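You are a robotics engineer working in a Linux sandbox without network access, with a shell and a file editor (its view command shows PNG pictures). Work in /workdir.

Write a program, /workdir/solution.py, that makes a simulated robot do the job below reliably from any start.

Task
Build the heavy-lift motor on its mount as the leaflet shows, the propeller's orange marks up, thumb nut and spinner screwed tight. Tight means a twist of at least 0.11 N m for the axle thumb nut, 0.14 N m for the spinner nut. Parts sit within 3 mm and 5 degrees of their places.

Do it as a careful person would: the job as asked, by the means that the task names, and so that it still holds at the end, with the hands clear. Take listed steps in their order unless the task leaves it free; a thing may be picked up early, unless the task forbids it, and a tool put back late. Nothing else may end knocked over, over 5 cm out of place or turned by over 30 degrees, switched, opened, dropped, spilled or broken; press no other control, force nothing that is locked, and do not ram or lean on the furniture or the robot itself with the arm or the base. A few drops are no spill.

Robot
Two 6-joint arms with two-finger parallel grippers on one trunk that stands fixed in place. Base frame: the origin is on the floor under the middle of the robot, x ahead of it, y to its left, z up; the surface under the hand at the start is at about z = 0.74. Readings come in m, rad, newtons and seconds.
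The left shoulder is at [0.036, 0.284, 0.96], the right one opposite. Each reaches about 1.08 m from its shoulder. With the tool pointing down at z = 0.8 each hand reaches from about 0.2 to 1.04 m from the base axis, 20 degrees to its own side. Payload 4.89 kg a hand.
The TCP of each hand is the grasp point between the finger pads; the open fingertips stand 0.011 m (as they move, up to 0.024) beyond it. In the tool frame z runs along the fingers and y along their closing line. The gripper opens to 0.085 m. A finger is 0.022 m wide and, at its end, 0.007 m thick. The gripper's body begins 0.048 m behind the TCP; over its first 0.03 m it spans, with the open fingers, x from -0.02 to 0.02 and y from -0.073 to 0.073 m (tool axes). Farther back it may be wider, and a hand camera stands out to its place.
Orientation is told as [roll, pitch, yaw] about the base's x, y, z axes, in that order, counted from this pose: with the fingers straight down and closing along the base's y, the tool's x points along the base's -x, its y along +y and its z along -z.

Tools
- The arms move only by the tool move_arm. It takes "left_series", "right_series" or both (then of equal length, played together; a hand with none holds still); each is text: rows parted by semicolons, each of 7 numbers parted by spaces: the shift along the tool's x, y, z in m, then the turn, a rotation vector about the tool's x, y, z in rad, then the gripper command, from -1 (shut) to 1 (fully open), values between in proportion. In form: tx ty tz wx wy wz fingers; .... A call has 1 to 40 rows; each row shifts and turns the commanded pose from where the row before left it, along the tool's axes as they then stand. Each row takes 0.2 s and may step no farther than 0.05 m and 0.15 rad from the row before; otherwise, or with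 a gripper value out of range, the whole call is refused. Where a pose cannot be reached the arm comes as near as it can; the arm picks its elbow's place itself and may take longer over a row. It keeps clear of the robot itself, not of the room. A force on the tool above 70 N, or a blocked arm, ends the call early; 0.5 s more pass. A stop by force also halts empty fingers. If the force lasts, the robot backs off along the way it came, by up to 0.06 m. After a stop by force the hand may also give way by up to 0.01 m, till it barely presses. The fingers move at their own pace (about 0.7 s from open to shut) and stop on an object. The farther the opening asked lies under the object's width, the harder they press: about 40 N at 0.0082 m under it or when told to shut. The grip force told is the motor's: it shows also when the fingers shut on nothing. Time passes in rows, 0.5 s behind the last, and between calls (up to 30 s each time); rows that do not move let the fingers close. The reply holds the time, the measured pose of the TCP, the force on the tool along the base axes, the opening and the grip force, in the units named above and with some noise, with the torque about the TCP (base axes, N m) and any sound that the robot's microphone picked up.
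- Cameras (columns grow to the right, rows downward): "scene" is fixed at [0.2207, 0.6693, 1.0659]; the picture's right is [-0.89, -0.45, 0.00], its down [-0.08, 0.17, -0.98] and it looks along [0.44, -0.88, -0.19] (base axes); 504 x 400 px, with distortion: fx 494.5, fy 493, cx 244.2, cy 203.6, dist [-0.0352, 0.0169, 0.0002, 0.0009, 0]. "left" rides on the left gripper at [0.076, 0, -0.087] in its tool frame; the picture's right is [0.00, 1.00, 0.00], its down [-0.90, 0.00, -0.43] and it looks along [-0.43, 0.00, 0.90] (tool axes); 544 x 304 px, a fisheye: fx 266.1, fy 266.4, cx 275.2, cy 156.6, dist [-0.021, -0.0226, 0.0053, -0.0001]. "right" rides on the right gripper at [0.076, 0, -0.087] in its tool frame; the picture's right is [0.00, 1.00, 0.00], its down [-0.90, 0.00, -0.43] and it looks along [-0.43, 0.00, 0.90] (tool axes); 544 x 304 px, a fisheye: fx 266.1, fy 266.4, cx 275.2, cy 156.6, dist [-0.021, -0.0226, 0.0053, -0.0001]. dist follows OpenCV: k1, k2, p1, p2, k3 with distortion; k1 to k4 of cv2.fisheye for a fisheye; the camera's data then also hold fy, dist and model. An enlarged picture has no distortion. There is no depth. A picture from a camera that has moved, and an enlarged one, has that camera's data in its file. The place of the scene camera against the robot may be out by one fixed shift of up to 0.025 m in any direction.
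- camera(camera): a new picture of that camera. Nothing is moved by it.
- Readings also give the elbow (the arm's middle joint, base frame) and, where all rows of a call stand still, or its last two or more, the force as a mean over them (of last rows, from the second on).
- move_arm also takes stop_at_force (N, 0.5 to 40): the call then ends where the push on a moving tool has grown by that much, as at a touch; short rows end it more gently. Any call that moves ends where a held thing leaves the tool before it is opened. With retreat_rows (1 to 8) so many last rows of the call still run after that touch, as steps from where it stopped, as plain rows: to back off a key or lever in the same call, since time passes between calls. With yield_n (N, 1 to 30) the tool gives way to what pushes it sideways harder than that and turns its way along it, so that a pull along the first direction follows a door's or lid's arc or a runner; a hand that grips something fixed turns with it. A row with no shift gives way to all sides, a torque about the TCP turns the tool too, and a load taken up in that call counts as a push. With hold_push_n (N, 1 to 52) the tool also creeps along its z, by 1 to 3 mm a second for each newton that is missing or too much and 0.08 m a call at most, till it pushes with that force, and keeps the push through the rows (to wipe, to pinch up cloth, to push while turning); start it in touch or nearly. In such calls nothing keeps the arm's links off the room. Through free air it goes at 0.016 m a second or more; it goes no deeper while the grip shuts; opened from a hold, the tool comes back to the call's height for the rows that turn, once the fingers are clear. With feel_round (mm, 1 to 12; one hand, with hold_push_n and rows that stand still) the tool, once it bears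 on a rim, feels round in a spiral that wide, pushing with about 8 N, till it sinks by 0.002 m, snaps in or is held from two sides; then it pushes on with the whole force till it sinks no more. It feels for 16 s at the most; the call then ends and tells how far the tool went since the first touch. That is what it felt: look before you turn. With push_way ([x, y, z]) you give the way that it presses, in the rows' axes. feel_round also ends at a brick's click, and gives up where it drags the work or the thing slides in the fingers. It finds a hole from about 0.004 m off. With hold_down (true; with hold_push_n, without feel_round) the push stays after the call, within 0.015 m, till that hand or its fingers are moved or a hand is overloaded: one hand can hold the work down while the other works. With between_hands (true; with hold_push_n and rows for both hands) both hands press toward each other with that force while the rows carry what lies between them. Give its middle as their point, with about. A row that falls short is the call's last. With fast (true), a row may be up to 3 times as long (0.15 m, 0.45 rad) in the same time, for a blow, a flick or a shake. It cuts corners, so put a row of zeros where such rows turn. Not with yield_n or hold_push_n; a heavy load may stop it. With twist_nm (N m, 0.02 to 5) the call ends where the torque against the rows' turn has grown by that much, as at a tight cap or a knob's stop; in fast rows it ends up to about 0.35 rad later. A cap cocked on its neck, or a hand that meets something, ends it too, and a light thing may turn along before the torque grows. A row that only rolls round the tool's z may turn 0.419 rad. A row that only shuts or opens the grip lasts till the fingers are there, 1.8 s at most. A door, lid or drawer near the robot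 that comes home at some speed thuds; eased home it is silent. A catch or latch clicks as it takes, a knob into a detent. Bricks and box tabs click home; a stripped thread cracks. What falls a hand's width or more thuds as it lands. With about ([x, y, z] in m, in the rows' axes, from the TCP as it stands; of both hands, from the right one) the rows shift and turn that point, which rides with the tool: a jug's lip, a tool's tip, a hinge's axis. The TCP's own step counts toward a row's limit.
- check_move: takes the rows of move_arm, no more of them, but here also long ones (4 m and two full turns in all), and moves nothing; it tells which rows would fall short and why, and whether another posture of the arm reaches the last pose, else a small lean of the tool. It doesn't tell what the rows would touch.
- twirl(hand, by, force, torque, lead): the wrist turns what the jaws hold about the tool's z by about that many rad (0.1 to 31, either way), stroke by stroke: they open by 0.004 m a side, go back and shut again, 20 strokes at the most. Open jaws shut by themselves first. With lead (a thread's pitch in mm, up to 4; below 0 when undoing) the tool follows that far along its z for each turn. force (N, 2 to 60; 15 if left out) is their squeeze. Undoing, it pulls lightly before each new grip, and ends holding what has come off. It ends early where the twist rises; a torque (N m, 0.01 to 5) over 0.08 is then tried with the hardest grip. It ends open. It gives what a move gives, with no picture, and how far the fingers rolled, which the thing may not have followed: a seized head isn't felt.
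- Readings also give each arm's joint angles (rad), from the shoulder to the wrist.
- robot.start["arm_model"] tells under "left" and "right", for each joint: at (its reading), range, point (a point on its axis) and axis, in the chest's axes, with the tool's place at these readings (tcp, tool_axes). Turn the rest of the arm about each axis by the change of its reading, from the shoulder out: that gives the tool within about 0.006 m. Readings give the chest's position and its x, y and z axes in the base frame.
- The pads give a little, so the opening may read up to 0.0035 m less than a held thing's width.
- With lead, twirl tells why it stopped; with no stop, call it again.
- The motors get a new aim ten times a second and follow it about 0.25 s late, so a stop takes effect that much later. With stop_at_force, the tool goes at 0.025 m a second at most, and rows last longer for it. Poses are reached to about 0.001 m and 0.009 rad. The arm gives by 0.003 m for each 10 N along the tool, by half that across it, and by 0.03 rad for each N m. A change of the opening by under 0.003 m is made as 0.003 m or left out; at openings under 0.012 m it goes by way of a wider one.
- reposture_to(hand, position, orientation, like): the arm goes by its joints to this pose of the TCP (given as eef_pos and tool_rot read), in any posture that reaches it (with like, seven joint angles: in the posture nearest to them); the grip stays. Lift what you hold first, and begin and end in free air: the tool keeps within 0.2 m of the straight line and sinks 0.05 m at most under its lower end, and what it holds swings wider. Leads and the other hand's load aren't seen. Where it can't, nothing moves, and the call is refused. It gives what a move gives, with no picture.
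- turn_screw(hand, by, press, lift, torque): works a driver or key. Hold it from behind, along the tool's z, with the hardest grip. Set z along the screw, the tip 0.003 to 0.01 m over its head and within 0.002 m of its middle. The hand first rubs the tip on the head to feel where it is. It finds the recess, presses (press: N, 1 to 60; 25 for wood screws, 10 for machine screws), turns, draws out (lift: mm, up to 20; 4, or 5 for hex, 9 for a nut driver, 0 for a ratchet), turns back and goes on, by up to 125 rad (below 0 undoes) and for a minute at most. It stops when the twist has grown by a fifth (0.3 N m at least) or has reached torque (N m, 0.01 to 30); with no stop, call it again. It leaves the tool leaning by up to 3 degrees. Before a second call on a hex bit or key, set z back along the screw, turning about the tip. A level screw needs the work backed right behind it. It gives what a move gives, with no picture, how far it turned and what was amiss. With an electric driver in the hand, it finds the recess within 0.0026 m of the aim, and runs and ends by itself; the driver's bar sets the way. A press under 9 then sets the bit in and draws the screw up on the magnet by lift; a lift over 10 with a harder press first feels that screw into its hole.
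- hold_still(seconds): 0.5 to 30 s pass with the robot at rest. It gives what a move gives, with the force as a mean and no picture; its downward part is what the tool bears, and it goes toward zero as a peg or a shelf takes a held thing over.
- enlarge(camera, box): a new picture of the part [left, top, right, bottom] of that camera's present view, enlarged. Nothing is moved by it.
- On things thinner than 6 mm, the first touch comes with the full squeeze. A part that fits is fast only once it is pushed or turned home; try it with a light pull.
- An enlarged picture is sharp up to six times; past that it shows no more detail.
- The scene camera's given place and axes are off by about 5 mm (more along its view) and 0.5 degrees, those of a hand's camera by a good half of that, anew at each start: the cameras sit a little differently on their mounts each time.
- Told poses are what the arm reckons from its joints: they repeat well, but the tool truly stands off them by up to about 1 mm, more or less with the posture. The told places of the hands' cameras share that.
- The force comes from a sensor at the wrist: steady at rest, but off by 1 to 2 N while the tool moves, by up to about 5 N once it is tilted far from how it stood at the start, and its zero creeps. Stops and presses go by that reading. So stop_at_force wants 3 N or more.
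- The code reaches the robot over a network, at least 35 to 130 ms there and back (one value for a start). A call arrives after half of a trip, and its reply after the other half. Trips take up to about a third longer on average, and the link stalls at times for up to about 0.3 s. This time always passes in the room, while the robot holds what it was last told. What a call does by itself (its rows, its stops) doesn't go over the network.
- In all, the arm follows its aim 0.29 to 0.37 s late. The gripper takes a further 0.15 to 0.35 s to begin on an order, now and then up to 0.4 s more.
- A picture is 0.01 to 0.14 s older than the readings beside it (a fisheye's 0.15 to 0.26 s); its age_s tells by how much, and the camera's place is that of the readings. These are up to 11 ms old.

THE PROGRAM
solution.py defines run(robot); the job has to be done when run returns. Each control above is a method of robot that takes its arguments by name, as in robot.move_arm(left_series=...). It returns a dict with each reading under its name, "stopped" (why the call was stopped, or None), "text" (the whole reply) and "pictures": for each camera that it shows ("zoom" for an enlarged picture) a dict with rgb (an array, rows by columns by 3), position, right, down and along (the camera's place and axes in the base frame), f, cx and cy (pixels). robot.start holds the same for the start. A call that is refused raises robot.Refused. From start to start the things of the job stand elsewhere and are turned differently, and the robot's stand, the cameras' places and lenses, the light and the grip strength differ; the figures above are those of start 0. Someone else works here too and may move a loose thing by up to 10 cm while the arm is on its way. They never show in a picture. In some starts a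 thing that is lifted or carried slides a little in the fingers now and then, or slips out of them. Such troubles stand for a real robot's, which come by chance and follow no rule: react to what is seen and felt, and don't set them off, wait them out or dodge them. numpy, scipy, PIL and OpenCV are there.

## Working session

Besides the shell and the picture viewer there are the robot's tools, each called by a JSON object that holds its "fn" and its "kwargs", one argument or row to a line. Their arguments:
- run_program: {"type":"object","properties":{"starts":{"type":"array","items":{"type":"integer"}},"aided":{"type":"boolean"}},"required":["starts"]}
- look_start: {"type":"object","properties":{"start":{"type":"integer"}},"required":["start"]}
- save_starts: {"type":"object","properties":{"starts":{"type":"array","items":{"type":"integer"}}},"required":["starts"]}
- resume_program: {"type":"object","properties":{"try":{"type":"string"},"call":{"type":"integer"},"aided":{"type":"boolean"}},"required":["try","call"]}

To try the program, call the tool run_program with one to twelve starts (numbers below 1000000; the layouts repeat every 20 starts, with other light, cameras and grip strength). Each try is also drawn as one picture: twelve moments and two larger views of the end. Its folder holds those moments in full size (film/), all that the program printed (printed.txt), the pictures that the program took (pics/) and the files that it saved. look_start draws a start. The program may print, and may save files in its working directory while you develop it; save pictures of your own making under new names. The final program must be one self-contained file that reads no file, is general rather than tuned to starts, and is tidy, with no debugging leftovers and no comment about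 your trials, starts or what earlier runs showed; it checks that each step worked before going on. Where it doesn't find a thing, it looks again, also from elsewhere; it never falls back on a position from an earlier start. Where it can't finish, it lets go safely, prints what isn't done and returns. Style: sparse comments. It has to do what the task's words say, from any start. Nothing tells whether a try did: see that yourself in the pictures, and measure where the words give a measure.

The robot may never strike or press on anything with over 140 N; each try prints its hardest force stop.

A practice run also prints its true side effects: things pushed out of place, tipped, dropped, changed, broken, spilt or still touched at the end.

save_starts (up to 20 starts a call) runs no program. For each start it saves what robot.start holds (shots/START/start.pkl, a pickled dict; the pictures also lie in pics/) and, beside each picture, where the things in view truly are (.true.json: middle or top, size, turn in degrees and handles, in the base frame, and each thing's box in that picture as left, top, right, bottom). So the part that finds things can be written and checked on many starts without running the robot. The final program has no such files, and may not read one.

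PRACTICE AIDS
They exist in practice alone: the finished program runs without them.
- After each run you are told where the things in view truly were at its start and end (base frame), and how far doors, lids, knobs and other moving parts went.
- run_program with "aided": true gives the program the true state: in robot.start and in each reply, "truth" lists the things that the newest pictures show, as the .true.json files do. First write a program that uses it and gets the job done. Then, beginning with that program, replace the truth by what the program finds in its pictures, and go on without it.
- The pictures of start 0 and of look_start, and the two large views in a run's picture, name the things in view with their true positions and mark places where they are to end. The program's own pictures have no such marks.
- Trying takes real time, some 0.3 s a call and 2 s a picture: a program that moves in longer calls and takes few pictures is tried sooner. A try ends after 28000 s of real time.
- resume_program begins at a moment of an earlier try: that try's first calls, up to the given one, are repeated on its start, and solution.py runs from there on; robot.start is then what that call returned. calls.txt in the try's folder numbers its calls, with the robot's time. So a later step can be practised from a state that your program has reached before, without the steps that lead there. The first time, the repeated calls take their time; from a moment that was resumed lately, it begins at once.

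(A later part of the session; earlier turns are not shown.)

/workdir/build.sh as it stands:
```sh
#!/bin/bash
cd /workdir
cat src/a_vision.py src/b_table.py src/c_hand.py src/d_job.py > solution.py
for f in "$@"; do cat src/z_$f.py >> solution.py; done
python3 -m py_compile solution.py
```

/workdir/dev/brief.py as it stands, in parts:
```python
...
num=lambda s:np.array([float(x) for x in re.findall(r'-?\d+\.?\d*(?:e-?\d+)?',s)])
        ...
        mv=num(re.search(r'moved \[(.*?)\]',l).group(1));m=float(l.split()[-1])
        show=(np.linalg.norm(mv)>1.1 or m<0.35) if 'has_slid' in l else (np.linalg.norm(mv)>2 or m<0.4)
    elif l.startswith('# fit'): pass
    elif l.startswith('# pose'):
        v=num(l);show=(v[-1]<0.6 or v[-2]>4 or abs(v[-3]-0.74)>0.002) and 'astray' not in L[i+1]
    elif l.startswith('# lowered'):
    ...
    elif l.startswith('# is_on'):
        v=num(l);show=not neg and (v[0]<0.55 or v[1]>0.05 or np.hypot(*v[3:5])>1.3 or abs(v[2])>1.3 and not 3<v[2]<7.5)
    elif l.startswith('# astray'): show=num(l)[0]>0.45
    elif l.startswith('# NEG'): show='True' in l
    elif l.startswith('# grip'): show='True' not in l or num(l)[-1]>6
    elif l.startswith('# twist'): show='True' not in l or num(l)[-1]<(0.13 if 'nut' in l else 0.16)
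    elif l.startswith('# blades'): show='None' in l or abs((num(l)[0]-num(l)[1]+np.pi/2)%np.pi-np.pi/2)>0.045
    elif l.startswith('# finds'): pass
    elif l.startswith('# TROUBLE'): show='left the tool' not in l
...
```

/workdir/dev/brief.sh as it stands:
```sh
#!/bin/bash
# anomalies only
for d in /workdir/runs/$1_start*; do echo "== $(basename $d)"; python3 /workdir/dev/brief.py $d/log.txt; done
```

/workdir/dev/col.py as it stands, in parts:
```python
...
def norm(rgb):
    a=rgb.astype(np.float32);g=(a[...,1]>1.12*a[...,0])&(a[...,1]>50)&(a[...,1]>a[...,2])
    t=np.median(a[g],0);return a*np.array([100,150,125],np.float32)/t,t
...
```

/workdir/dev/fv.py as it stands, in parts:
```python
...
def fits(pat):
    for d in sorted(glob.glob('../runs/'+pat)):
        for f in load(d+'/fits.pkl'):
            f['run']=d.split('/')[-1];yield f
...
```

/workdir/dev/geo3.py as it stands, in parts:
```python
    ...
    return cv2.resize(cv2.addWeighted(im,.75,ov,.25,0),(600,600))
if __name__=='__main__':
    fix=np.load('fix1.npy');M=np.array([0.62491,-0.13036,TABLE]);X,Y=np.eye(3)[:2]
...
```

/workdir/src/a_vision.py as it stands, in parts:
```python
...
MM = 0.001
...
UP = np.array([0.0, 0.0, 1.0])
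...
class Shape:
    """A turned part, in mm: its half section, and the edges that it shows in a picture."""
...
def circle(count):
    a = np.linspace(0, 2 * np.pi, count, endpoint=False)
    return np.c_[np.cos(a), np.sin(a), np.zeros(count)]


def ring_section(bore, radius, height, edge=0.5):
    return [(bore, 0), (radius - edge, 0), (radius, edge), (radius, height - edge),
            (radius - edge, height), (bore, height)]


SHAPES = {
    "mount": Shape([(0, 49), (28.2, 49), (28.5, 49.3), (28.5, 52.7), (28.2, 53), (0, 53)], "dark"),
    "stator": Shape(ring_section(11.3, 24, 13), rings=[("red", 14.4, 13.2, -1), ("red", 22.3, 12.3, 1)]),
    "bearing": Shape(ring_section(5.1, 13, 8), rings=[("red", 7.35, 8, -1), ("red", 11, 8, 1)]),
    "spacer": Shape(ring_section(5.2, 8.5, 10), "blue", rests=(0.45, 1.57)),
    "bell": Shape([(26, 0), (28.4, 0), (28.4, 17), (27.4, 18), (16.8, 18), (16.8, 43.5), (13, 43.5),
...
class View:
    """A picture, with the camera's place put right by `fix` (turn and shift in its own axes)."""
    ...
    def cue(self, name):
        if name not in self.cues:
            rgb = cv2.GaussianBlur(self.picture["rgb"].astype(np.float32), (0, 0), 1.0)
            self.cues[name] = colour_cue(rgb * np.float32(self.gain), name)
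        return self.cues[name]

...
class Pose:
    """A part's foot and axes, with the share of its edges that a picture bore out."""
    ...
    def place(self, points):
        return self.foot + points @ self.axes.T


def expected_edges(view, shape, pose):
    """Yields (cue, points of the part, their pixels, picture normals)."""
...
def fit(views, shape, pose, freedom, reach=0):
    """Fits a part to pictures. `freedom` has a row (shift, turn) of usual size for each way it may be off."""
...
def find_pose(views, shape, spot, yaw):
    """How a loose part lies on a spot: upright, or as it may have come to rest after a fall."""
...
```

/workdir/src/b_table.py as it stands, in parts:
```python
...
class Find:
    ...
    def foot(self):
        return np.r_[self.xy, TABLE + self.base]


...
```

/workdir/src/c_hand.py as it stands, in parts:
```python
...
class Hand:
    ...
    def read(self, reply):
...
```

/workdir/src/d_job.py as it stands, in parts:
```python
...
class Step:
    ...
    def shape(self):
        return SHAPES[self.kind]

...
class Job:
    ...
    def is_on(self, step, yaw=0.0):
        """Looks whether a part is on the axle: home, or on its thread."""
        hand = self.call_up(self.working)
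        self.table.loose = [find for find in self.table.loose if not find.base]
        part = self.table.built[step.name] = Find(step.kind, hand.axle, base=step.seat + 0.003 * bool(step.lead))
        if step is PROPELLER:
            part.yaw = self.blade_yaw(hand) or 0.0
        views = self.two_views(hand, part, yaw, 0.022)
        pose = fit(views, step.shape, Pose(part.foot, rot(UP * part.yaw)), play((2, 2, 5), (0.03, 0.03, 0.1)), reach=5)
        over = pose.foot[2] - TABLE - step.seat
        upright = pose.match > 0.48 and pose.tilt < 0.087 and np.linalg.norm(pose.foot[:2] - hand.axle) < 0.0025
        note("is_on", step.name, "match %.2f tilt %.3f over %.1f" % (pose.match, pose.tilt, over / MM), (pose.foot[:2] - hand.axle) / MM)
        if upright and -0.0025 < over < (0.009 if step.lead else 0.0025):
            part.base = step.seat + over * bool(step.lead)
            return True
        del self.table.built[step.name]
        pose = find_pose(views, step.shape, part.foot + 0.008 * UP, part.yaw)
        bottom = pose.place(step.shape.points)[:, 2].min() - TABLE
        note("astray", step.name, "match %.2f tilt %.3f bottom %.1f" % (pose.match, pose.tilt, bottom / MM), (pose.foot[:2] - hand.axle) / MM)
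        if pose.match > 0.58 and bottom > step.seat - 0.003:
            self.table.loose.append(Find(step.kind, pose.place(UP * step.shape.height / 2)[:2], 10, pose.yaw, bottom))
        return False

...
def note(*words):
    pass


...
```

View /workdir/runs/018_start25/film.png

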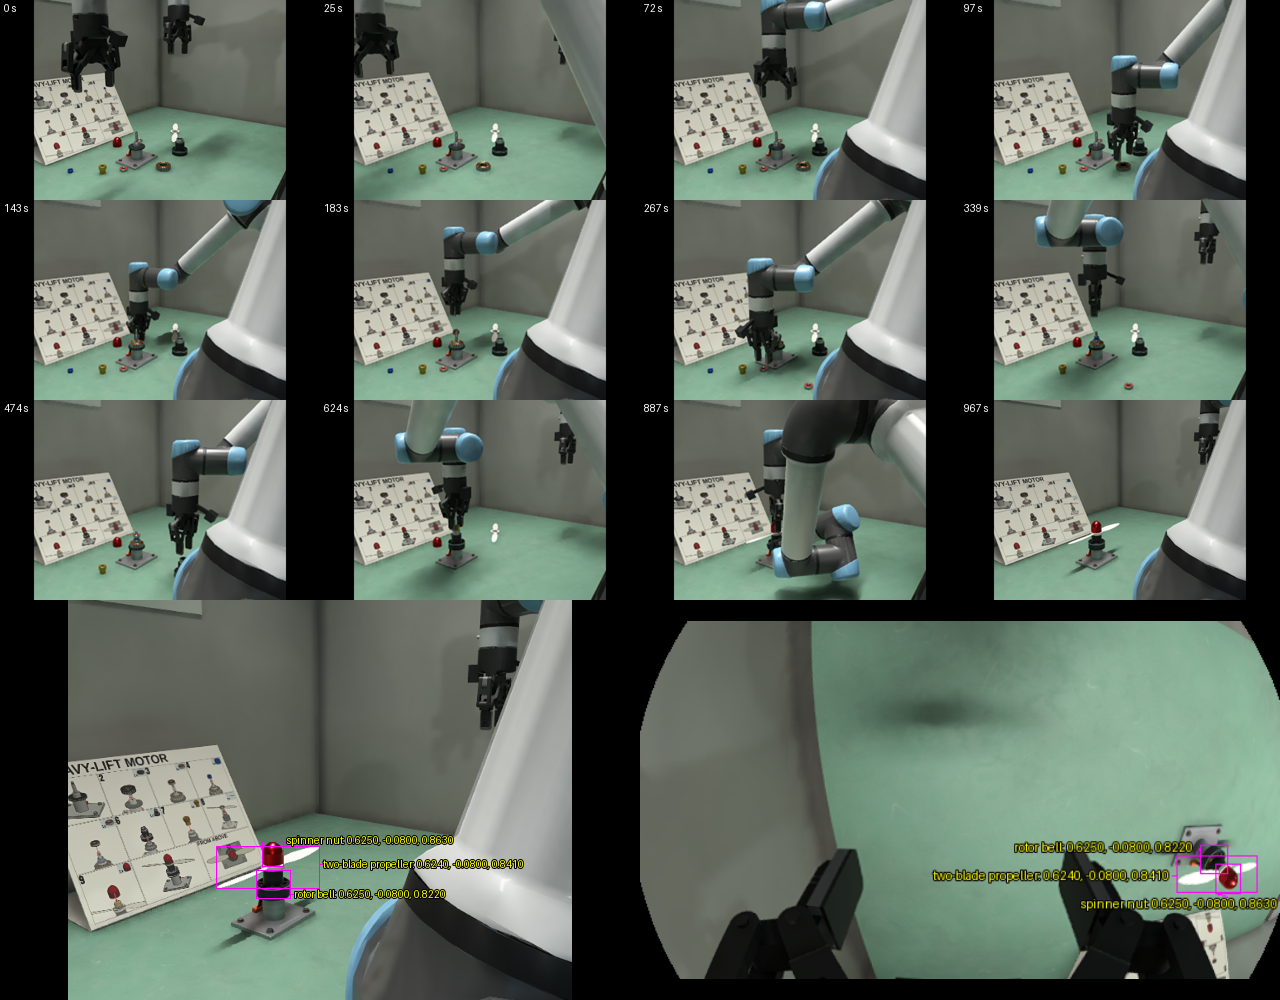

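```bash
cd /workdir && python3 - <<'E'
import re
p='src/d_job.py';s=open(p).read()
s=s.replace('''        upright = pose.match > 0.48 and pose.tilt < 0.087 and np.linalg.norm(pose.foot[:2] - hand.axle) < 0.0025
        note("is_on", step.name, "match %.2f tilt %.3f over %.1f" % (pose.match, pose.tilt, over / MM), (pose.foot[:2] - hand.axle) / MM)
''','''        off = pose.place(UP * step.waist)[:2] - hand.axle
        upright = pose.match > 0.48 and pose.tilt < (0.12 if step.lead else 0.087) and np.linalg.norm(off) < 0.0025
        note("is_on", step.name, "match %.2f tilt %.3f over %.1f" % (pose.match, pose.tilt, over / MM), off / MM)
''')
open(p,'w').write(s)
p='dev/brief.py';s=open(p).read()
s=s.replace("v[1]>0.05 or","v[1]>0.07 or")
s=s.replace("show=not neg and (v[0]<0.55","show=not neg and v[0]>0.44 and (v[0]<0.55")
s=s.replace("if 'has_slid' in l else","and False if 'has_slid' in l else")
s=s.replace("abs((num(l)[0]-num(l)[1]+np.pi/2)%np.pi-np.pi/2)>0.045","False")
s=s.replace("elif l.startswith('# finds'): pass","elif l.startswith('# finds') or l.startswith('# real'): pass")
s=s.replace("v[-2]>4 or","v[-2]>5.5 or").replace("num(l)[-1]>6","num(l)[-1]>10")
open(p,'w').write(s)
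E
./build.sh dbg
grep -o '<nut [^>]*>' runs/018_start37/log.txt | awk '{print}' | grep '0.72' | uniq | head -20; grep -n 'twirl\|twist' runs/018_start37/log.txt | cut -c1-330
```

```text
<nut [0.725,-0.08,0.886] z[0.873,0.899] y37.0 tilt 0>
<nut [0.725,-0.08,0.857] z[0.844,0.87] y37.0 tilt 0>
<nut [0.725,-0.08,0.851] z[0.838,0.863] y22.0 tilt 0>
<nut [0.725,-0.081,0.905] z[0.887,0.924] y135.0 tilt 0>
<nut [0.725,-0.081,0.868] z[0.849,0.887] y135.0 tilt 0>
<nut [0.724,-0.08,0.863] z[0.845,0.882] y108.0 tilt 0>
255:194 twirl l screw>twirl t419.3 [0.7253,-0.0807,0.8824] [0.003,-0.01,-3.138] F[0.8,0.6,-0.1] T-0.01 gap 0.0352 0.0 ++ fingers rolled: 18.85 | strokes: 7
256:195 twirl l screw>twirl t487.4 [0.7246,-0.0808,0.8801] [-0.009,0.009,-0.405] F[0.7,0.2,0.0] T-0.01 gap 0.0352 0.1 STOP the twist at the wrist rose to the torque asked for ++ fingers rolled: 12.584 | strokes: 7
257:196 move_ l screw>meets_twist t489.6 [0.7247,-0.0809,0.8802] [0.0,0.002,0.307] F[0.4,0.5,0.1] T-0.01 gap 0.0352 0.1
258:197 move_ l meets_twist>set_gap t491.3 [0.7247,-0.081,0.8804] [0.0,0.002,0.307] F[0.4,0.1,0.0] T-0.01 gap 0.0231 20.8
259:198 move_ l screw>meets_twist t494.8 [0.7247,-0.081,0.8804] [-0.002,0.002,0.114] F[0.5,0.6,-0.3] T-0.1 gap 0.0227 20.9 STOP stopped in row 11 (left hand): the torque grew by the amount asked; the commanded pose is now the measured one
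260:# twist thumb nut True 1
373:287 twirl r screw>twirl t727.9 [0.7251,-0.0797,0.876] [-0.009,-0.002,-2.265] F[0.5,0.5,1.3] T0.0 gap 0.052 0.1 ++ fingers rolled: 17.977 | strokes: 7
374:288 twirl r screw>twirl t752.9 [0.7246,-0.0797,0.8764] [0.0,0.005,-0.48] F[0.2,0.7,0.9] T0.01 gap 0.0528 0.1 STOP the twist at the wrist rose to the torque asked for ++ fingers rolled: 1.065 | strokes: 3
375:289 move_ r screw>meets_twist t755.0 [0.7248,-0.0794,0.8764] [0.002,0.002,0.3] F[0.1,1.2,0.7] T-0.02 gap 0.046 0.1
376:290 move_ r meets_twist>set_gap t757.5 [0.725,-0.0797,0.8765] [0.0,0.002,0.3] F[-0.3,0.6,0.5] T-0.03 gap 0.0345 20.6
377:291 move_ r screw>meets_twist t760.7 [0.7248,-0.0797,0.8765] [-0.004,0.0,0.104] F[-0.5,-0.3,0.8] T-0.09 gap 0.0345 20.8 STOP stopped in row 12 (right hand): the torque grew by the amount asked; the commanded pose is now the measured one
378:# twist spinner True 1
```

{"fn": "run_program", "kwargs": {
  "starts": [40,41,42,43,44,45,46,47,48,49,50,51],
  "aided": true
}}

```text
start 40: the program ran to its end; ended at 914 s after 360 calls; force stops 0; side effects: none; picture: runs/019_start40/film.png
truly, at the start (base frame, m): wound stator middle [0.537, -0.125, 0.747], turned 132.0 degrees; ball bearing middle [0.766, 0.215, 0.744], turned 156.0 degrees; bearing spacer middle [0.701, -0.004, 0.745], turned -33.0 degrees; ball bearing middle [0.508, 0.081, 0.744], turned -27.0 degrees; rotor bell middle [0.599, 0.126, 0.769], turned 80.0 degrees; two-blade propeller middle [0.57, -0.358, 0.744], turned 98.0 degrees; axle thumb nut middle [0.67, 0.171, 0.753], turned -62.0 degrees; spinner nut middle [0.69, -0.17, 0.758], turned 135.0 degrees
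truly, at the end (base frame, m): wound stator middle [0.625, -0.03, 0.8], turned 128.0 degrees; rotor bell middle [0.626, -0.03, 0.822], turned -31.0 degrees; two-blade propeller middle [0.626, -0.03, 0.841], turned 89.0 degrees; axle thumb nut middle [0.625, -0.03, 0.851], turned -117.0 degrees; spinner nut middle [0.626, -0.03, 0.864], turned 128.0 degrees
The motor is built.

start 41: the program ran to its end; ended at 743 s after 296 calls; force stops 0; side effects: none; picture: runs/019_start41/film.png
truly, at the start (base frame, m): wound stator middle [0.759, -0.189, 0.747], turned -94.0 degrees; ball bearing middle [0.704, 0.187, 0.744], turned -12.0 degrees; bearing spacer middle [0.571, 0.07, 0.745], turned -161.0 degrees; ball bearing middle [0.532, -0.24, 0.744], turned 170.0 degrees; rotor bell middle [0.748, 0.016, 0.769], turned 73.0 degrees; two-blade propeller middle [0.816, -0.363, 0.744], turned -150.0 degrees; axle thumb nut middle [0.544, 0.194, 0.753], turned 165.0 degrees; spinner nut middle [0.569, -0.038, 0.758], turned -47.0 degrees
truly, at the end (base frame, m): wound stator middle [0.625, -0.13, 0.8], turned -93.0 degrees; rotor bell middle [0.625, -0.13, 0.822], turned 73.0 degrees; two-blade propeller middle [0.625, -0.13, 0.841], turned -91.0 degrees; axle thumb nut middle [0.625, -0.13, 0.851], turned 154.0 degrees; spinner nut middle [0.625, -0.13, 0.864], turned -33.0 degrees
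The motor is built.

start 42: the program ran to its end; ended at 772 s after 304 calls; force stops 0; side effects: none; picture: runs/019_start42/film.png
truly, at the start (base frame, m): wound stator middle [0.54, -0.173, 0.747], turned -164.0 degrees; ball bearing middle [0.711, 0.096, 0.744], turned 154.0 degrees; bearing spacer middle [0.413, 0.176, 0.745], turned 128.0 degrees; ball bearing middle [0.541, 0.049, 0.744], turned 72.0 degrees; rotor bell middle [0.687, 0.013, 0.769], turned 54.0 degrees; two-blade propeller middle [0.635, -0.367, 0.744], turned 165.0 degrees; axle thumb nut middle [0.419, -0.031, 0.753], turned 112.0 degrees; spinner nut middle [0.768, -0.209, 0.758], turned 176.0 degrees; leaflet middle [0.925, -0.132, 0.873], turned -90.0 degrees
truly, at the end (base frame, m): wound stator middle [0.625, -0.13, 0.8], turned -164.0 degrees; ball bearing middle [0.625, -0.13, 0.812], turned 135.0 degrees; ball bearing middle [0.625, -0.13, 0.83], turned 72.0 degrees; rotor bell middle [0.626, -0.13, 0.822], turned 53.0 degrees; two-blade propeller middle [0.626, -0.129, 0.841], turned 89.0 degrees; axle thumb nut middle [0.625, -0.13, 0.851], turned 104.0 degrees; spinner nut middle [0.626, -0.13, 0.864], turned 180.0 degrees
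The motor is built.

start 43: the program ran to its end; ended at 789 s after 320 calls; force stops 0; side effects: none; picture: runs/019_start43/film.png
truly, at the start (base frame, m): wound stator middle [0.71, 0.285, 0.747], turned -11.0 degrees; ball bearing middle [0.66, 0.192, 0.744], turned 42.0 degrees; bearing spacer middle [0.743, 0.164, 0.745], turned -65.0 degrees; ball bearing middle [0.535, 0.092, 0.744], turned 161.0 degrees; rotor bell middle [0.785, -0.279, 0.769], turned 132.0 degrees; two-blade propeller middle [0.685, -0.334, 0.744], turned -87.0 degrees; axle thumb nut middle [0.66, 0.093, 0.753], turned 22.0 degrees; spinner nut middle [0.615, -0.057, 0.758], turned 1.0 degrees
truly, at the end (base frame, m): wound stator middle [0.675, 0.02, 0.8], turned -10.0 degrees; rotor bell middle [0.675, 0.02, 0.822], turned 123.0 degrees; two-blade propeller middle [0.675, 0.02, 0.841], turned -90.0 degrees; axle thumb nut middle [0.675, 0.02, 0.851], turned -53.0 degrees; spinner nut middle [0.675, 0.02, 0.864], turned -37.0 degrees
The motor is built.

start 44: the program ran to its end; ended at 808 s after 311 calls; force stops 0; side effects: none; picture: runs/019_start44/film.png
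truly, at the start (base frame, m): wound stator middle [0.676, 0.135, 0.747], turned 155.0 degrees; ball bearing middle [0.604, 0.164, 0.744], turned -51.0 degrees; bearing spacer middle [0.755, -0.019, 0.745], turned 59.0 degrees; ball bearing middle [0.572, 0.109, 0.744], turned 144.0 degrees; rotor bell middle [0.628, -0.096, 0.769], turned 46.0 degrees; two-blade propeller middle [0.818, -0.026, 0.744], turned -90.0 degrees; axle thumb nut middle [0.603, 0.035, 0.753], turned 20.0 degrees; spinner nut middle [0.752, -0.084, 0.758], turned -104.0 degrees
truly, at the end (base frame, m): wound stator middle [0.675, 0.02, 0.8], turned 105.0 degrees; rotor bell middle [0.675, 0.02, 0.822], turned 46.0 degrees; two-blade propeller middle [0.676, 0.02, 0.841], turned -90.0 degrees; axle thumb nut middle [0.675, 0.02, 0.851], turned 8.0 degrees; spinner nut middle [0.675, 0.02, 0.864], turned -99.0 degrees
The motor is built.

start 45: the program ran to its end; ended at 775 s after 300 calls; force stops 0; side effects: none; picture: runs/019_start45/film.png
truly, at the start (base frame, m): wound stator middle [0.516, -0.083, 0.747], turned -122.0 degrees; ball bearing middle [0.611, 0.001, 0.744], turned 38.0 degrees; bearing spacer middle [0.738, 0.109, 0.745], turned -87.0 degrees; ball bearing middle [0.732, -0.219, 0.744], turned -145.0 degrees; rotor bell middle [0.537, -0.216, 0.769], turned 57.0 degrees; two-blade propeller middle [0.673, -0.397, 0.744], turned 122.0 degrees; axle thumb nut middle [0.651, 0.053, 0.753], turned 30.0 degrees; spinner nut middle [0.773, -0.133, 0.758], turned -150.0 degrees; leaflet middle [0.925, -0.078, 0.873], turned -92.0 degrees
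truly, at the end (base frame, m): wound stator middle [0.625, -0.08, 0.8], turned -122.0 degrees; rotor bell middle [0.626, -0.08, 0.822], turned 57.0 degrees; two-blade propeller middle [0.626, -0.08, 0.841], turned 90.0 degrees; axle thumb nut middle [0.625, -0.08, 0.851], turned 28.0 degrees; spinner nut middle [0.626, -0.08, 0.863], turned -149.0 degrees
The motor is built.

start 46: the program ran to its end; ended at 819 s after 303 calls; force stops 0; side effects: none; picture: runs/019_start46/film.png
truly, at the start (base frame, m): wound stator middle [0.76, 0.291, 0.747], turned -20.0 degrees; ball bearing middle [0.696, 0.215, 0.744], turned -124.0 degrees; bearing spacer middle [0.636, -0.123, 0.745], turned 14.0 degrees; ball bearing middle [0.572, 0.047, 0.744], turned -110.0 degrees; rotor bell middle [0.424, -0.24, 0.769], turned 12.0 degrees; two-blade propeller middle [0.791, -0.271, 0.744], turned 87.0 degrees; axle thumb nut middle [0.73, 0.052, 0.753], turned 88.0 degrees; spinner nut middle [0.693, -0.32, 0.758], turned 9.0 degrees
truly, at the end (base frame, m): wound stator middle [0.675, -0.03, 0.8], turned -20.0 degrees; rotor bell middle [0.675, -0.03, 0.822], turned 12.0 degrees; two-blade propeller middle [0.675, -0.03, 0.841], turned 92.0 degrees; axle thumb nut middle [0.675, -0.03, 0.851], turned 53.0 degrees; spinner nut middle [0.675, -0.03, 0.864], turned 10.0 degrees
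The motor is built.

start 47: the program ran to its end; ended at 733 s after 283 calls; force stops 0; side effects: none; picture: runs/019_start47/film.png
truly, at the start (base frame, m): wound stator middle [0.605, -0.203, 0.747], turned 43.0 degrees; ball bearing middle [0.61, 0.068, 0.744], turned 108.0 degrees; bearing spacer middle [0.559, -0.128, 0.745], turned 18.0 degrees; ball bearing middle [0.798, -0.061, 0.744], turned 136.0 degrees; rotor bell middle [0.738, -0.235, 0.769], turned 115.0 degrees; two-blade propeller middle [0.535, -0.404, 0.744], turned 131.0 degrees; axle thumb nut middle [0.802, -0.007, 0.753], turned 87.0 degrees; spinner nut middle [0.822, -0.247, 0.758], turned -98.0 degrees; leaflet middle [0.979, -0.08, 0.873], turned -90.0 degrees
truly, at the end (base frame, m): wound stator middle [0.675, -0.08, 0.8], turned 42.0 degrees; ball bearing middle [0.675, -0.08, 0.812], turned 107.0 degrees; bearing spacer middle [0.675, -0.08, 0.821], turned 17.0 degrees; ball bearing middle [0.675, -0.08, 0.83], turned 86.0 degrees; rotor bell middle [0.675, -0.08, 0.822], turned 114.0 degrees; two-blade propeller middle [0.674, -0.079, 0.841], turned 89.0 degrees; axle thumb nut middle [0.675, -0.08, 0.851], turned 82.0 degrees; spinner nut middle [0.675, -0.08, 0.864], turned -96.0 degrees
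The motor is built.

start 48: the program ran to its end; ended at 741 s after 288 calls; force stops 0; side effects: none; picture: runs/019_start48/film.png
truly, at the start (base frame, m): wound stator middle [0.742, -0.167, 0.747], turned 34.0 degrees; ball bearing middle [0.643, 0.218, 0.744], turned -18.0 degrees; bearing spacer middle [0.851, 0.186, 0.745], turned -5.0 degrees; ball bearing middle [0.833, -0.086, 0.744], turned -92.0 degrees; rotor bell middle [0.62, -0.108, 0.769], turned 170.0 degrees; two-blade propeller middle [0.739, -0.401, 0.744], turned 179.0 degrees; axle thumb nut middle [0.879, 0.104, 0.753], turned -169.0 degrees; spinner nut middle [0.63, -0.198, 0.758], turned 71.0 degrees
truly, at the end (base frame, m): wound stator middle [0.725, -0.03, 0.8], turned 33.0 degrees; rotor bell middle [0.725, -0.03, 0.822], turned 169.0 degrees; two-blade propeller middle [0.725, -0.03, 0.841], turned 89.0 degrees; axle thumb nut middle [0.725, -0.03, 0.851], turned -176.0 degrees; spinner nut middle [0.725, -0.03, 0.864], turned 71.0 degrees
The motor is built.

start 49: the program ran to its end; ended at 730 s after 287 calls; force stops 0; side effects: none; picture: runs/019_start49/film.png
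truly, at the start (base frame, m): wound stator middle [0.766, 0.005, 0.747], turned 117.0 degrees; ball bearing middle [0.607, 0.038, 0.744], turned -6.0 degrees; bearing spacer middle [0.551, 0.197, 0.745], turned 160.0 degrees; ball bearing middle [0.604, -0.016, 0.744], turned 121.0 degrees; rotor bell middle [0.598, -0.15, 0.769], turned 90.0 degrees; two-blade propeller middle [0.685, -0.351, 0.744], turned -99.0 degrees; axle thumb nut middle [0.708, -0.126, 0.753], turned -80.0 degrees; spinner nut middle [0.804, -0.104, 0.758], turned -62.0 degrees
truly, at the end (base frame, m): wound stator middle [0.675, -0.03, 0.8], turned 126.0 degrees; ball bearing middle [0.675, -0.03, 0.812], turned -6.0 degrees; bearing spacer middle [0.675, -0.03, 0.821], turned 161.0 degrees; ball bearing middle [0.675, -0.03, 0.83], turned 120.0 degrees; rotor bell middle [0.676, -0.03, 0.822], turned 90.0 degrees; two-blade propeller middle [0.676, -0.03, 0.841], turned -90.0 degrees; axle thumb nut middle [0.675, -0.03, 0.851], turned -176.0 degrees; spinner nut middle [0.676, -0.03, 0.863], turned -61.0 degrees
The motor is built.

start 50: the program ran to its end; ended at 792 s after 310 calls; force stops 0; side effects: none; picture: runs/019_start50/film.png
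truly, at the start (base frame, m): wound stator middle [0.433, 0.18, 0.747], turned -157.0 degrees; ball bearing middle [0.759, 0.221, 0.744], turned -82.0 degrees; bearing spacer middle [0.524, -0.097, 0.745], turned -170.0 degrees; ball bearing middle [0.545, 0.293, 0.744], turned 74.0 degrees; rotor bell middle [0.734, -0.144, 0.769], turned -7.0 degrees; two-blade propeller middle [0.741, -0.334, 0.744], turned -111.0 degrees; axle thumb nut middle [0.624, 0.081, 0.753], turned 91.0 degrees; spinner nut middle [0.572, -0.161, 0.758], turned -120.0 degrees; leaflet middle [0.92, -0.027, 0.873], turned -91.0 degrees
truly, at the end (base frame, m): wound stator middle [0.625, -0.03, 0.8], turned -157.0 degrees; rotor bell middle [0.625, -0.03, 0.822], turned -8.0 degrees; two-blade propeller middle [0.625, -0.03, 0.841], turned -89.0 degrees; axle thumb nut middle [0.625, -0.03, 0.851], turned 86.0 degrees; spinner nut middle [0.625, -0.03, 0.864], turned -120.0 degrees
The motor is built.

start 51: the program ran to its end; ended at 849 s after 323 calls; force stops 0; side effects: none; picture: runs/019_start51/film.png
truly, at the start (base frame, m): wound stator middle [0.619, 0.235, 0.747], turned -101.0 degrees; ball bearing middle [0.528, 0.14, 0.744], turned 9.0 degrees; bearing spacer middle [0.695, -0.005, 0.745], turned -29.0 degrees; ball bearing middle [0.749, 0.062, 0.744], turned -16.0 degrees; rotor bell middle [0.559, -0.078, 0.769], turned -18.0 degrees; two-blade propeller middle [0.674, -0.174, 0.744], turned 78.0 degrees; axle thumb nut middle [0.577, 0.138, 0.753], turned -105.0 degrees; spinner nut middle [0.54, 0.068, 0.758], turned 121.0 degrees
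truly, at the end (base frame, m): wound stator middle [0.625, 0.02, 0.8], turned -101.0 degrees; rotor bell middle [0.625, 0.02, 0.822], turned -52.0 degrees; two-blade propeller middle [0.625, 0.02, 0.841], turned 91.0 degrees; spinner nut middle [0.625, 0.02, 0.864], turned 93.0 degrees
The motor is built.
```

```bash
cd /workdir && dev/brief.sh 019
```

```text
== 019_start40
 78: # fit bearing grasp moved [0. 0. 0.] at [0.766 0.2146 0.74 ] tilt 0.0 match 0.00
 95: # lowered lower bearing 2.3
 124: # astray spacer match 0.58 tilt 0.147 bottom 77.0 [-0.9737 0.7581]
 167: # TROUBLE the rotor bell has slid in the fingers
 218: 218 move_ l _all>lower t433.6 [0.67,0.1704,0.9117] [-0.004,-0.007,0.0] gap 0.0181 0.1 STOP stopped in row 7 (left hand): DROP
 221: <nut [0.668,0.052,0.751] z[0.734,0.767] y-149.0 tilt 80>
 232: # pose nut moved [2.2 0.8] at [0.6679 0.0643 0.7471] tilt 79.5 match 0.88
 232: # grip thumb nut (([0.6679, 0.0643, 0.7471]), (1.39)) (([0. , 0. , 1.536]), (1.1), np.False_, (19.6))
== 019_start41
== 019_start42
 103: # pose spacer moved [0.7 0.9] at [0.4144 0.1772 0.7417] tilt 14.7 match 0.73
 103: # grip spacer (([0.4144, 0.1772, 0.7417]), (0.26)) (([0. , 0. , 0.5792]), (0.26), np.False_, (7.8))
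== 019_start43
== 019_start44
 121: # is_on spacer match 0.50 tilt 0.028 over 9.4 [-0.8436 0.0552]
 121: # astray spacer match 0.63 tilt 0.028 bottom 76.8 [-0.5931 0.0849]
 223: # fit propeller grasp moved [ 6.4 -6.8 0. ] at [ 0.8248 -0.0328 0.74 ] tilt 0.0 match 0.13
 229: # pose propeller moved [ 5. -11.2] at [ 0.8219 -0.0372 0.7379] tilt 21.9 match 0.16
 229: # grip propeller None None
 236: # grip propeller (([0.8293, 0.0707, 0.74 ]), (0.0)) (([0. , 0. , 1.5632]), (0.0), np.True_, (10.4))
== 019_start45
 77: # fit bearing grasp moved [7.4 2.8 0. ] at [ 0.7392 -0.217 0.74 ] tilt 0.0 match 0.03
 125: # is_on spacer match 0.53 tilt 0.012 over 1.3 [-0.1513 0.138 ]
== 019_start46
 119: # is_on spacer match 0.51 tilt 0.039 over 8.5 [-0.3353 -0.0192]
 119: # astray spacer match 0.59 tilt 0.232 bottom 82.9 [0.2317 0.1295]
== 019_start47
== 019_start48
 121: # is_on spacer match 0.55 tilt 0.007 over 1.5 [-0.3514 0.3237]
== 019_start49
 204: # is_on thumb nut match 0.86 tilt 0.045 over 1.4 [-0.0885 0.0983]
== 019_start50
== 019_start51
 122: # lowered spacer 16.2
 124: # lowered spacer 16.9
 126: # lowered spacer 15.9
 128: # lowered spacer 18.1
 130: # lowered spacer 18.2
 132: # lowered spacer 18.1
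 134: # lowered spacer 18.1
 136: # lowered spacer 17.7
 138: # lowered spacer 17.7
 145: # is_on spacer match 0.54 tilt 0.004 over 0.6 [-0.2154 -0.078 ]
 164: # lowered upper bearing -2.8
```

```bash
cd /workdir && cat > dev/fw.py <<'E'
"""viewer for v2 fits.pkl"""
import sys,pickle,cv2,numpy as np
sys.path.insert(0,'/workdir')
src=''.join(open(f'/workdir/src/{n}.py').read() for n in ('a_vision','b_table','c_hand','d_job'))
import types
S=types.ModuleType('sol');sys.modules['sol']=S;exec(compile(src,'sol','exec'),S.__dict__)
np.set_printoptions(precision=4,suppress=True,linewidth=200)
def view(d):
    p=dict(d['picture']);p['rgb']=cv2.imdecode(p['rgb'],1) if p['rgb'].ndim<3 else p['rgb']
    v=S.View(p,np.zeros(6),d['gain']);v.eye,v.axes=d['eye'],d['axes'];return v
def load(run): return pickle.load(open(f'/workdir/runs/{run}/fits.pkl','rb'))
def draw(v,shape,poses,size=320,cue=None):
    im=np.clip(v.picture['rgb']*v.gain*1.3,0,255).astype(np.uint8)
    if cue: c=v.cue(cue);im=np.dstack([np.clip((c-c.min())/np.ptp(c)*255,0,255).astype(np.uint8)]*3)
    k=size/max(im.shape[:2]);im=cv2.resize(im,None,fx=k,fy=k,interpolation=cv2.INTER_AREA)
    for pose,col in zip(poses,((255,255,0),(255,0,255))):
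        for _,_,uv,_ in S.expected_edges(v,shape,pose):
            for u,w in uv*k: cv2.circle(im,(int(u),int(w)),0,col,-1)
    out=np.zeros((size,size,3),np.uint8);out[:im.shape[0],:im.shape[1]]=im;return out
def sheet(ims,path,cols=4):
    ims=ims+[ims[0]*0]*(-len(ims)%cols)
    cv2.imwrite(path,np.vstack([np.hstack(ims[i:i+cols]) for i in range(0,len(ims),cols)])[...,::-1])
def label(im,t): cv2.putText(im,t,(3,13),0,0.42,(255,255,255),1);return im
if __name__=='__main__':
    ims=[]
    for a in sys.argv[1:]:
        run,n=a.split(':');f=[f for f in load(run) if f['n']==int(n)][0]
        for d in f['views']: ims.append(label(draw(view(d),S.SHAPES[f['kind']],[S.Pose(*f['out'])]),f"{run[4:]} {n} {f['who'][-9:]} {f['out'][2]:.2f}"))
    sheet(ims,'/workdir/dev/out.png')
E
sed -n '/^10[0-9] /,/^146 /p' runs/019_start51/log.txt | grep -v '^# finds' | sed -e 's/  */ /g' | cut -c1-210 | sed -n '8,60p' | grep -v 'lower t.*gap 0.01[0-9]* [0-9.]*$'
```

```text
105 move_ r fetch>look_over t204.2 [0.6938,-0.0077,0.97] [0.0,-0.002,-0.002] F[-0.1,-0.4,-0.5] T0.01 gap 0.085 0.1
106 camer r plan>look
107 move_ r locate>two_views t208.2 [0.6947,-0.0058,0.9208] [0.003,0.0,1.398] F[0.4,-0.4,0.1] T0.0 gap 0.085 0.0
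108 enlar r two_views>zoom
109 move_ r locate>two_views t211.6 [0.6947,-0.0047,0.9195] [-0.002,0.0,2.602] F[0.3,0.0,0.5] T0.02 gap 0.085 0.0
110 enlar r two_views>zoom
# pose spacer moved [-0.3 0. ] at [ 0.6941 -0.005 0.7397] tilt 0.5 match 0.83
# grip spacer (([ 0.6941, -0.005 , 0.74 ]), (0.0)) (([0. , 0. , 2.9671]), (0.0), np.True_, (5.1))
111 move_ r fetch>grasp t215.4 [0.6934,-0.0049,0.7953] [0.004,-0.002,2.967] F[0.4,0.0,0.4] T0.02 gap 0.0281 0.0
112 enlar r grasp>zoom
# fit spacer grasp moved [-0. 0.2 0. ] at [ 0.6941 -0.0048 0.74 ] tilt 0.0 match 0.92
113 move_ r grasp>settle t216.8 [0.6945,-0.0046,0.7947] [0.004,-0.002,2.967] F[0.2,0.0,0.7] T0.02 gap 0.0281 0.0
114 move_ r fetch>grasp t218.9 [0.6936,-0.005,0.7648] [0.004,-0.002,2.967] F[0.0,-0.4,0.5] T-0.01 gap 0.0281 0.0
115 move_ r grasp>set_gap t221.4 [0.6936,-0.005,0.7648] [0.004,-0.002,2.967] F[-0.1,-0.4,0.6] T0.0 gap 0.0164 19.6
116 enlar r grasp>zoom <spacer [0.694,-0.005,0.745] z[0.74,0.75] y-25.0 tilt 0>
# fit spacer grasp moved [-0.9 -0.5 0. ] at [ 0.6931 -0.0053 0.74 ] tilt 0.0 match 0.79
119 enlar r has_slid>zoom <spacer [0.623,0.02,0.873] z[0.868,0.878] y165.0 tilt 0>
# fit spacer has_slid moved [-0.6 -0.6 -0.3] at [0.6242 0.0196 0.8667] tilt 0.4 match 0.66
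120 move_ r lower>settle t231.1 [0.6245,0.0189,0.8774] [-0.002,-0.007,0.005] F[0.4,-0.2,0.5] T-0.01 gap 0.0164 20.2
121 move_ r lower>settle t232.3 [0.6241,0.0199,0.8772] [-0.002,-0.007,0.005] F[0.5,-0.5,0.3] T0.01 gap 0.0164 19.8
122 move_ r _all>lower t235.6 [0.6252,0.02,0.857] [0.0,-0.014,0.004] F[4.2,1.5,-1.1] T0.0 gap 0.0164 20.1 STOP stopped in row 13 (right hand): touch
# lowered spacer 16.2
124 move_ r _all>lower t238.6 [0.625,0.02,0.8577] [0.0,-0.007,-0.005] F[3.5,0.6,-0.1] T0.0 gap 0.0164 19.5 STOP stopped in row 5 (right hand): touch
# lowered spacer 16.9
126 move_ r _all>lower t241.7 [0.6253,0.0201,0.8567] [0.002,-0.012,-0.005] F[4.5,1.2,-0.8] T0.0 gap 0.0164 20.0 STOP stopped in row 5 (right hand): touch
# lowered spacer 15.9
128 move_ r _all>lower t244.5 [0.6237,0.0201,0.8589] [0.0,-0.014,-0.006] F[4.3,1.3,0.1] T0.0 gap 0.0164 19.5 STOP stopped in row 4 (right hand): touch
# lowered spacer 18.1
130 move_ r _all>lower t247.4 [0.6234,0.0199,0.859] [0.002,-0.014,0.002] F[4.7,1.1,0.3] T0.02 gap 0.0164 19.7 STOP stopped in row 5 (right hand): touch
# lowered spacer 18.2
132 move_ r _all>lower t250.4 [0.6228,0.0194,0.8589] [0.002,-0.008,0.002] F[4.5,1.7,0.6] T0.01 gap 0.0164 19.7 STOP stopped in row 5 (right hand): touch
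# lowered spacer 18.1
134 move_ r _all>lower t253.4 [0.6233,0.0191,0.8589] [0.009,-0.005,0.004] F[2.0,3.4,0.9] T0.02 gap 0.0164 20.0 STOP stopped in row 5 (right hand): touch
# lowered spacer 18.1
136 move_ r _all>lower t256.5 [0.6252,0.0191,0.8585] [0.007,-0.005,0.004] F[-0.4,0.5,0.8] T0.0 gap 0.0164 19.9 STOP stopped in row 5 (right hand): touch
# lowered spacer 17.7
138 move_ r _all>lower t259.5 [0.6257,0.0205,0.8585] [0.007,-0.005,0.003] F[0.3,-0.5,-0.1] T0.03 gap 0.0164 20.0 STOP stopped in row 5 (right hand): touch
# lowered spacer 17.7
140 move_ r _all>lower t264.5 [0.6242,0.0205,0.8404] [-0.002,-0.005,0.001] F[0.9,-0.1,1.3] T0.02 gap 0.0164 19.7 STOP stopped in row 14 (right hand): touch
# lowered spacer -0.4
141 move_ r lower>release t266.3 [0.6242,0.0205,0.8404] [-0.002,-0.005,0.001] F[0.4,0.0,0.4] T0.0 gap 0.0308 0.0
142 move_ r is_on>two_views t268.5 [0.6245,0.0196,0.9199] [0.0,-0.002,0.597] F[0.4,0.1,-0.1] T-0.01 gap 0.085 0.1
```

```bash
cd /workdir && cat > dev/t_inhand.py <<'E'
import re,glob,sys,numpy as np,collections
num=lambda s:np.array([float(x) for x in re.findall(r'-?\d+\.?\d*(?:e-?\d+)?',s)])
R=collections.defaultdict(list)
for f in sorted(sum([glob.glob(f'runs/{a}_start*/log.txt') for a in sys.argv[1:]],[])):
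    L=open(f).read().split('\n');cur=None
    for i,l in enumerate(L):
        if ' move_ ' in l:
            b=re.findall(r'\[(.*?)\]',l);pos,ang,F=num(b[0]),num(b[1]),num(b[2])
            if 'lower>settle' in l: F0=F;p0=pos
        c,s=np.cos(ang[2]) if ' move_ ' in l or i>3 else 1,np.sin(ang[2]) if ' move_ ' in l or i>3 else 0
        T=lambda v:np.array([c*v[0]+s*v[1],-s*v[0]+c*v[1]])
        if l.startswith('# fit') and 'grasp' in l and 'set_gap' in L[i-2]:
            b=re.findall(r'\[(.*?)\]',l);cur=[l.split()[2],*T(num(b[0])),*T((num(b[1])-pos)*1000),float(l.split()[-1])]
        if l.startswith('# fit') and 'has_slid' in l and cur:
            b=re.findall(r'\[(.*?)\]',l);cur+=[*T(num(b[0]))]
        if l.startswith('# lowered') and cur:
            if len(cur)==8: R[cur[0]].append(cur[1:]+[*T(F-F0),*T((pos-p0)*1000)])
            cur=None
print('kind n | inhand moved x y | offset from tcp x y | match | slid x y | force x y | deflect x y')
for k,v in R.items():
    v=np.array(v);print(k,len(v),' '.join('%.2f±%.2f'%(a,b) for a,b in zip(v.mean(0),v.std(0))));print('    corr(moved x, deflect x)=%.2f'%np.corrcoef(v[:,0],v[:,9])[0,1],'corr y %.2f'%np.corrcoef(v[:,1],v[:,10])[0,1], 'corr offy %.2f'%np.corrcoef(v[:,3],v[:,10])[0,1])
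E
python3 dev/t_inhand.py 018 019; python3 dev/fw.py 019_start51:112 019_start51:116 019_start51:119 019_start51:145 019_start44:121 019_start46:119 019_start42:103
```

```text
kind n | inhand moved x y | offset from tcp x y | match | slid x y | force x y | deflect x y
stator 20 0.48±0.31 -0.01±0.62 0.45±0.33 -0.04±0.46 0.93±0.04 0.09±0.18 0.11±0.24 0.37±0.46 -0.03±0.47 0.59±0.36 -0.14±0.34
    corr(moved x, deflect x)=-0.16 corr y 0.36 corr offy 0.45
spacer 20 0.18±0.24 0.16±0.56 0.15±0.44 0.05±0.42 0.83±0.05 -0.01±0.30 -0.02±0.32 0.41±0.89 0.05±0.62 0.32±0.34 0.04±0.29
    corr(moved x, deflect x)=0.56 corr y 0.19 corr offy 0.01
bearing 39 0.12±0.22 0.12±0.53 0.04±0.44 -0.01±0.45 1.00±0.00 0.00±0.33 0.04±0.23 0.05±0.40 -0.05±0.37 0.35±0.38 -0.04±0.32
    corr(moved x, deflect x)=0.06 corr y 0.16 corr offy -0.01
bell 20 0.32±0.29 0.10±0.59 0.23±0.42 -0.02±0.55 0.80±0.04 0.08±0.18 -0.08±0.23 -0.13±0.39 -0.17±0.45 0.40±0.26 0.15±0.31
    corr(moved x, deflect x)=0.38 corr y 0.24 corr offy 0.13
nut 20 0.05±0.25 -0.07±0.52 -0.17±0.52 -0.07±0.42 0.78±0.04 -0.02±0.37 0.10±0.19 0.00±0.45 -0.12±0.30 0.13±0.25 0.08±0.34
    corr(moved x, deflect x)=0.31 corr y 0.11 corr offy 0.02
propeller 20 0.28±0.19 -0.02±0.55 0.29±0.54 -0.06±0.49 1.00±0.00 0.17±0.28 0.16±0.44 -0.05±0.55 0.08±0.39 0.12±0.32 0.02±0.35
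    corr(moved x, deflect x)=0.16 corr y -0.19 corr offy 0.04
spinner 20 0.15±0.31 -0.07±0.81 -0.03±0.41 -0.16±0.74 0.52±0.06 0.00±0.31 0.06±0.86 0.19±0.39 -0.05±0.46 0.19±0.36 0.01±0.52
    corr(moved x, deflect x)=0.53 corr y 0.84 corr offy 0.80
```

View /workdir/dev/out.png

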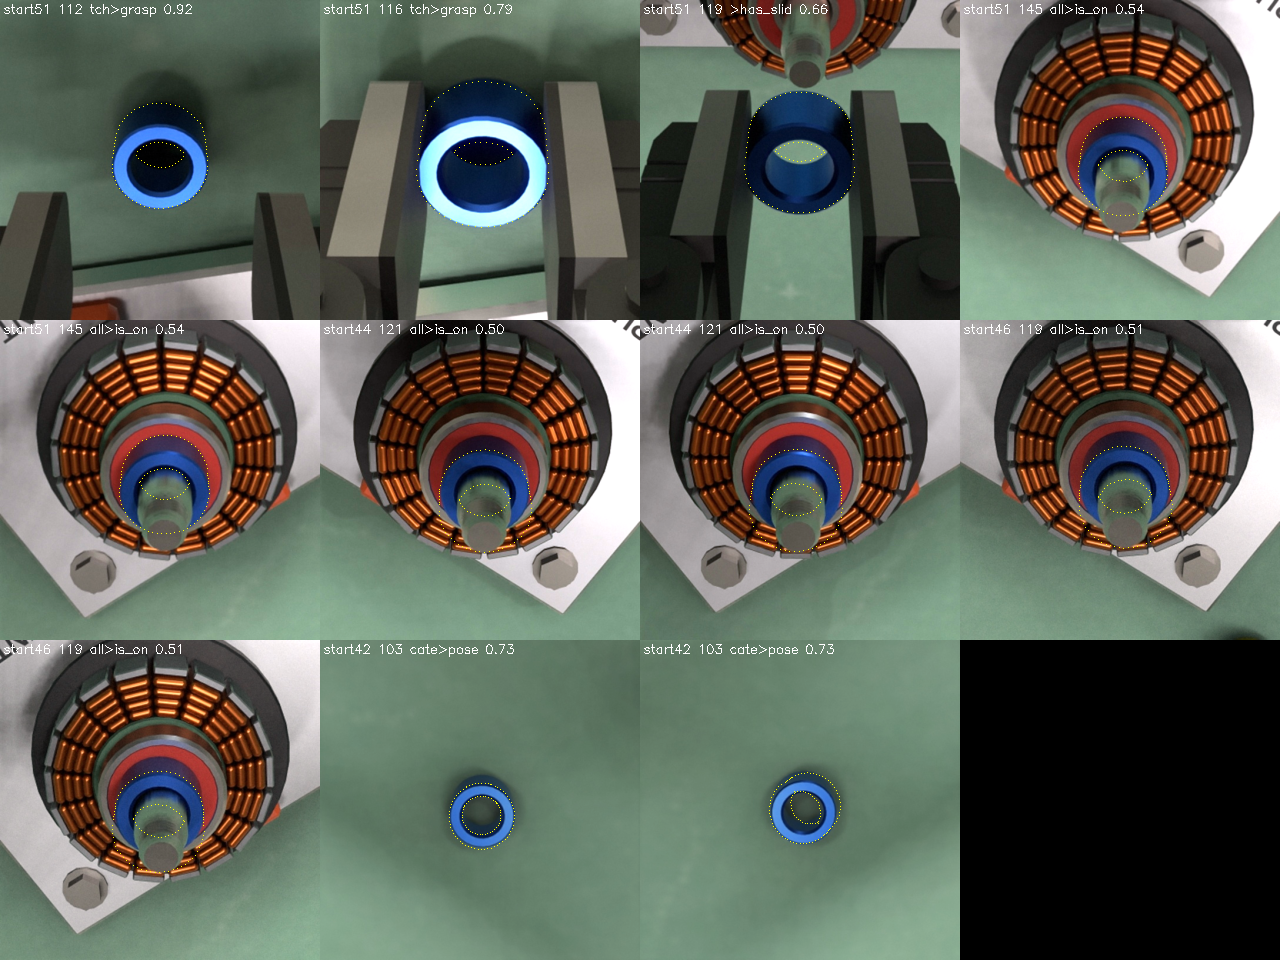

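```bash
cd /workdir && cat > dev/t_spacer.py <<'E'
import sys,glob,os;sys.path.insert(0,'dev')
from fw import *
from multiprocessing import Pool
F=[]
for d in sorted(glob.glob('runs/01[89]_start*')):
    F+=[(os.path.basename(d),f) for f in load(os.path.basename(d)) if f['kind']=='spacer']
sec=S.ring_section(5.2,8.5,10)
V={'now':S.Shape(sec,'blue',rests=(0.45,1.57)),
 'dark2':S.Shape(sec,'blue',[('dark',8.2,10,-1),('dark',5.6,10,1)],rests=(0.45,1.57)),
 'dark1':S.Shape(sec,'blue',[('dark',5.6,10,1)],rests=(0.45,1.57)),
 'darko':S.Shape(sec,'blue',[('dark',8.2,10,-1)],rests=(0.45,1.57)),
}
def one(a):
    run,f=a;vs=[view(d) for d in f['views']];out={}
    for k,sh in V.items():
        if 'pose' in f['who']:
            if 'is_on' in f['who']: return None
            p=S.find_pose(vs,sh,f['spot'],f['yaw']);ref=np.r_[p.foot[:2],0.74]
        else:
            p=S.fit(vs,sh,S.Pose(*f['start']),f['freedom'],f['reach']);ref=f['start'][0]
        out[k]=[*((p.foot-ref)*1000),np.degrees(p.tilt),p.match]
    return ('held' if f['reach']==4 else f['who'].split('>')[-1]) if 'reach' in f else 'pose',out
with Pool(os.cpu_count()) as P: R=[r for r in P.map(one,F) if r]
for who in sorted({r[0] for r in R}):
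    for k in V:
        v=np.array([r[1][k] for r in R if r[0]==who])
        print(who,k,len(v),'sd xyz',v[:,:3].std(0).round(2),'z range',v[:,2].min().round(1),v[:,2].max().round(1),'tilt max %.1f match min %.2f med %.2f'%(v[:,3].max(),v[:,4].min(),np.median(v[:,4])))
E
nproc; time python3 dev/t_spacer.py
```

```text
2
grasp now 20 sd xyz [0.21 0.33 0.  ] z range 0.0 0.0 tilt max 0.0 match min 0.82 med 0.94
grasp dark2 20 sd xyz [0.22 0.36 0.  ] z range 0.0 0.0 tilt max 0.0 match min 0.59 med 0.69
grasp dark1 20 sd xyz [0.2  0.35 0.  ] z range 0.0 0.0 tilt max 0.0 match min 0.71 med 0.79
grasp darko 20 sd xyz [0.21 0.33 0.  ] z range 0.0 0.0 tilt max 0.0 match min 0.58 med 0.72
has_slid now 20 sd xyz [0.29 0.31 0.14] z range -0.3 0.2 tilt max 0.7 match min 0.62 med 0.66
has_slid dark2 20 sd xyz [0.44 0.6  0.21] z range 0.2 1.1 tilt max 0.7 match min 0.24 med 0.25
has_slid dark1 20 sd xyz [0.29 0.3  0.14] z range -0.3 0.3 tilt max 0.7 match min 0.54 med 0.61
has_slid darko 20 sd xyz [0.29 0.32 0.14] z range -0.3 0.2 tilt max 0.7 match min 0.49 med 0.54
held now 20 sd xyz [0.38 0.53 0.  ] z range 0.0 0.0 tilt max 0.0 match min 0.75 med 0.84
held dark2 20 sd xyz [0.34 0.54 0.  ] z range 0.0 0.0 tilt max 0.0 match min 0.64 med 0.79
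held dark1 20 sd xyz [0.37 0.57 0.  ] z range 0.0 0.0 tilt max 0.0 match min 0.68 med 0.77
held darko 20 sd xyz [0.36 0.56 0.  ] z range 0.0 0.0 tilt max 0.0 match min 0.64 med 0.75
is_on now 23 sd xyz [0.21 0.2  0.81] z range 0.0 4.0 tilt max 2.1 match min 0.36 med 0.58
is_on dark2 23 sd xyz [0.24 0.23 0.45] z range -0.4 1.0 tilt max 2.4 match min 0.54 med 0.58
is_on dark1 23 sd xyz [0.24 0.2  0.41] z range -0.4 1.0 tilt max 2.5 match min 0.58 med 0.63
is_on darko 23 sd xyz [0.22 0.21 0.45] z range 0.0 1.4 tilt max 1.5 match min 0.48 med 0.52
pose now 21 sd xyz [0.   0.   0.53] z range -0.7 1.8 tilt max 14.7 match min 0.73 med 0.83
pose dark2 21 sd xyz [0.   0.   0.42] z range -0.9 0.8 tilt max 2.2 match min 0.77 med 0.91
pose dark1 21 sd xyz [0.  0.  0.4] z range -0.6 1.0 tilt max 2.4 match min 0.71 med 0.87
pose darko 21 sd xyz [0.   0.   0.42] z range -0.9 0.9 tilt max 3.3 match min 0.83 med 0.89
real	0m20.364s
user	0m37.947s
sys	0m0.986s
```

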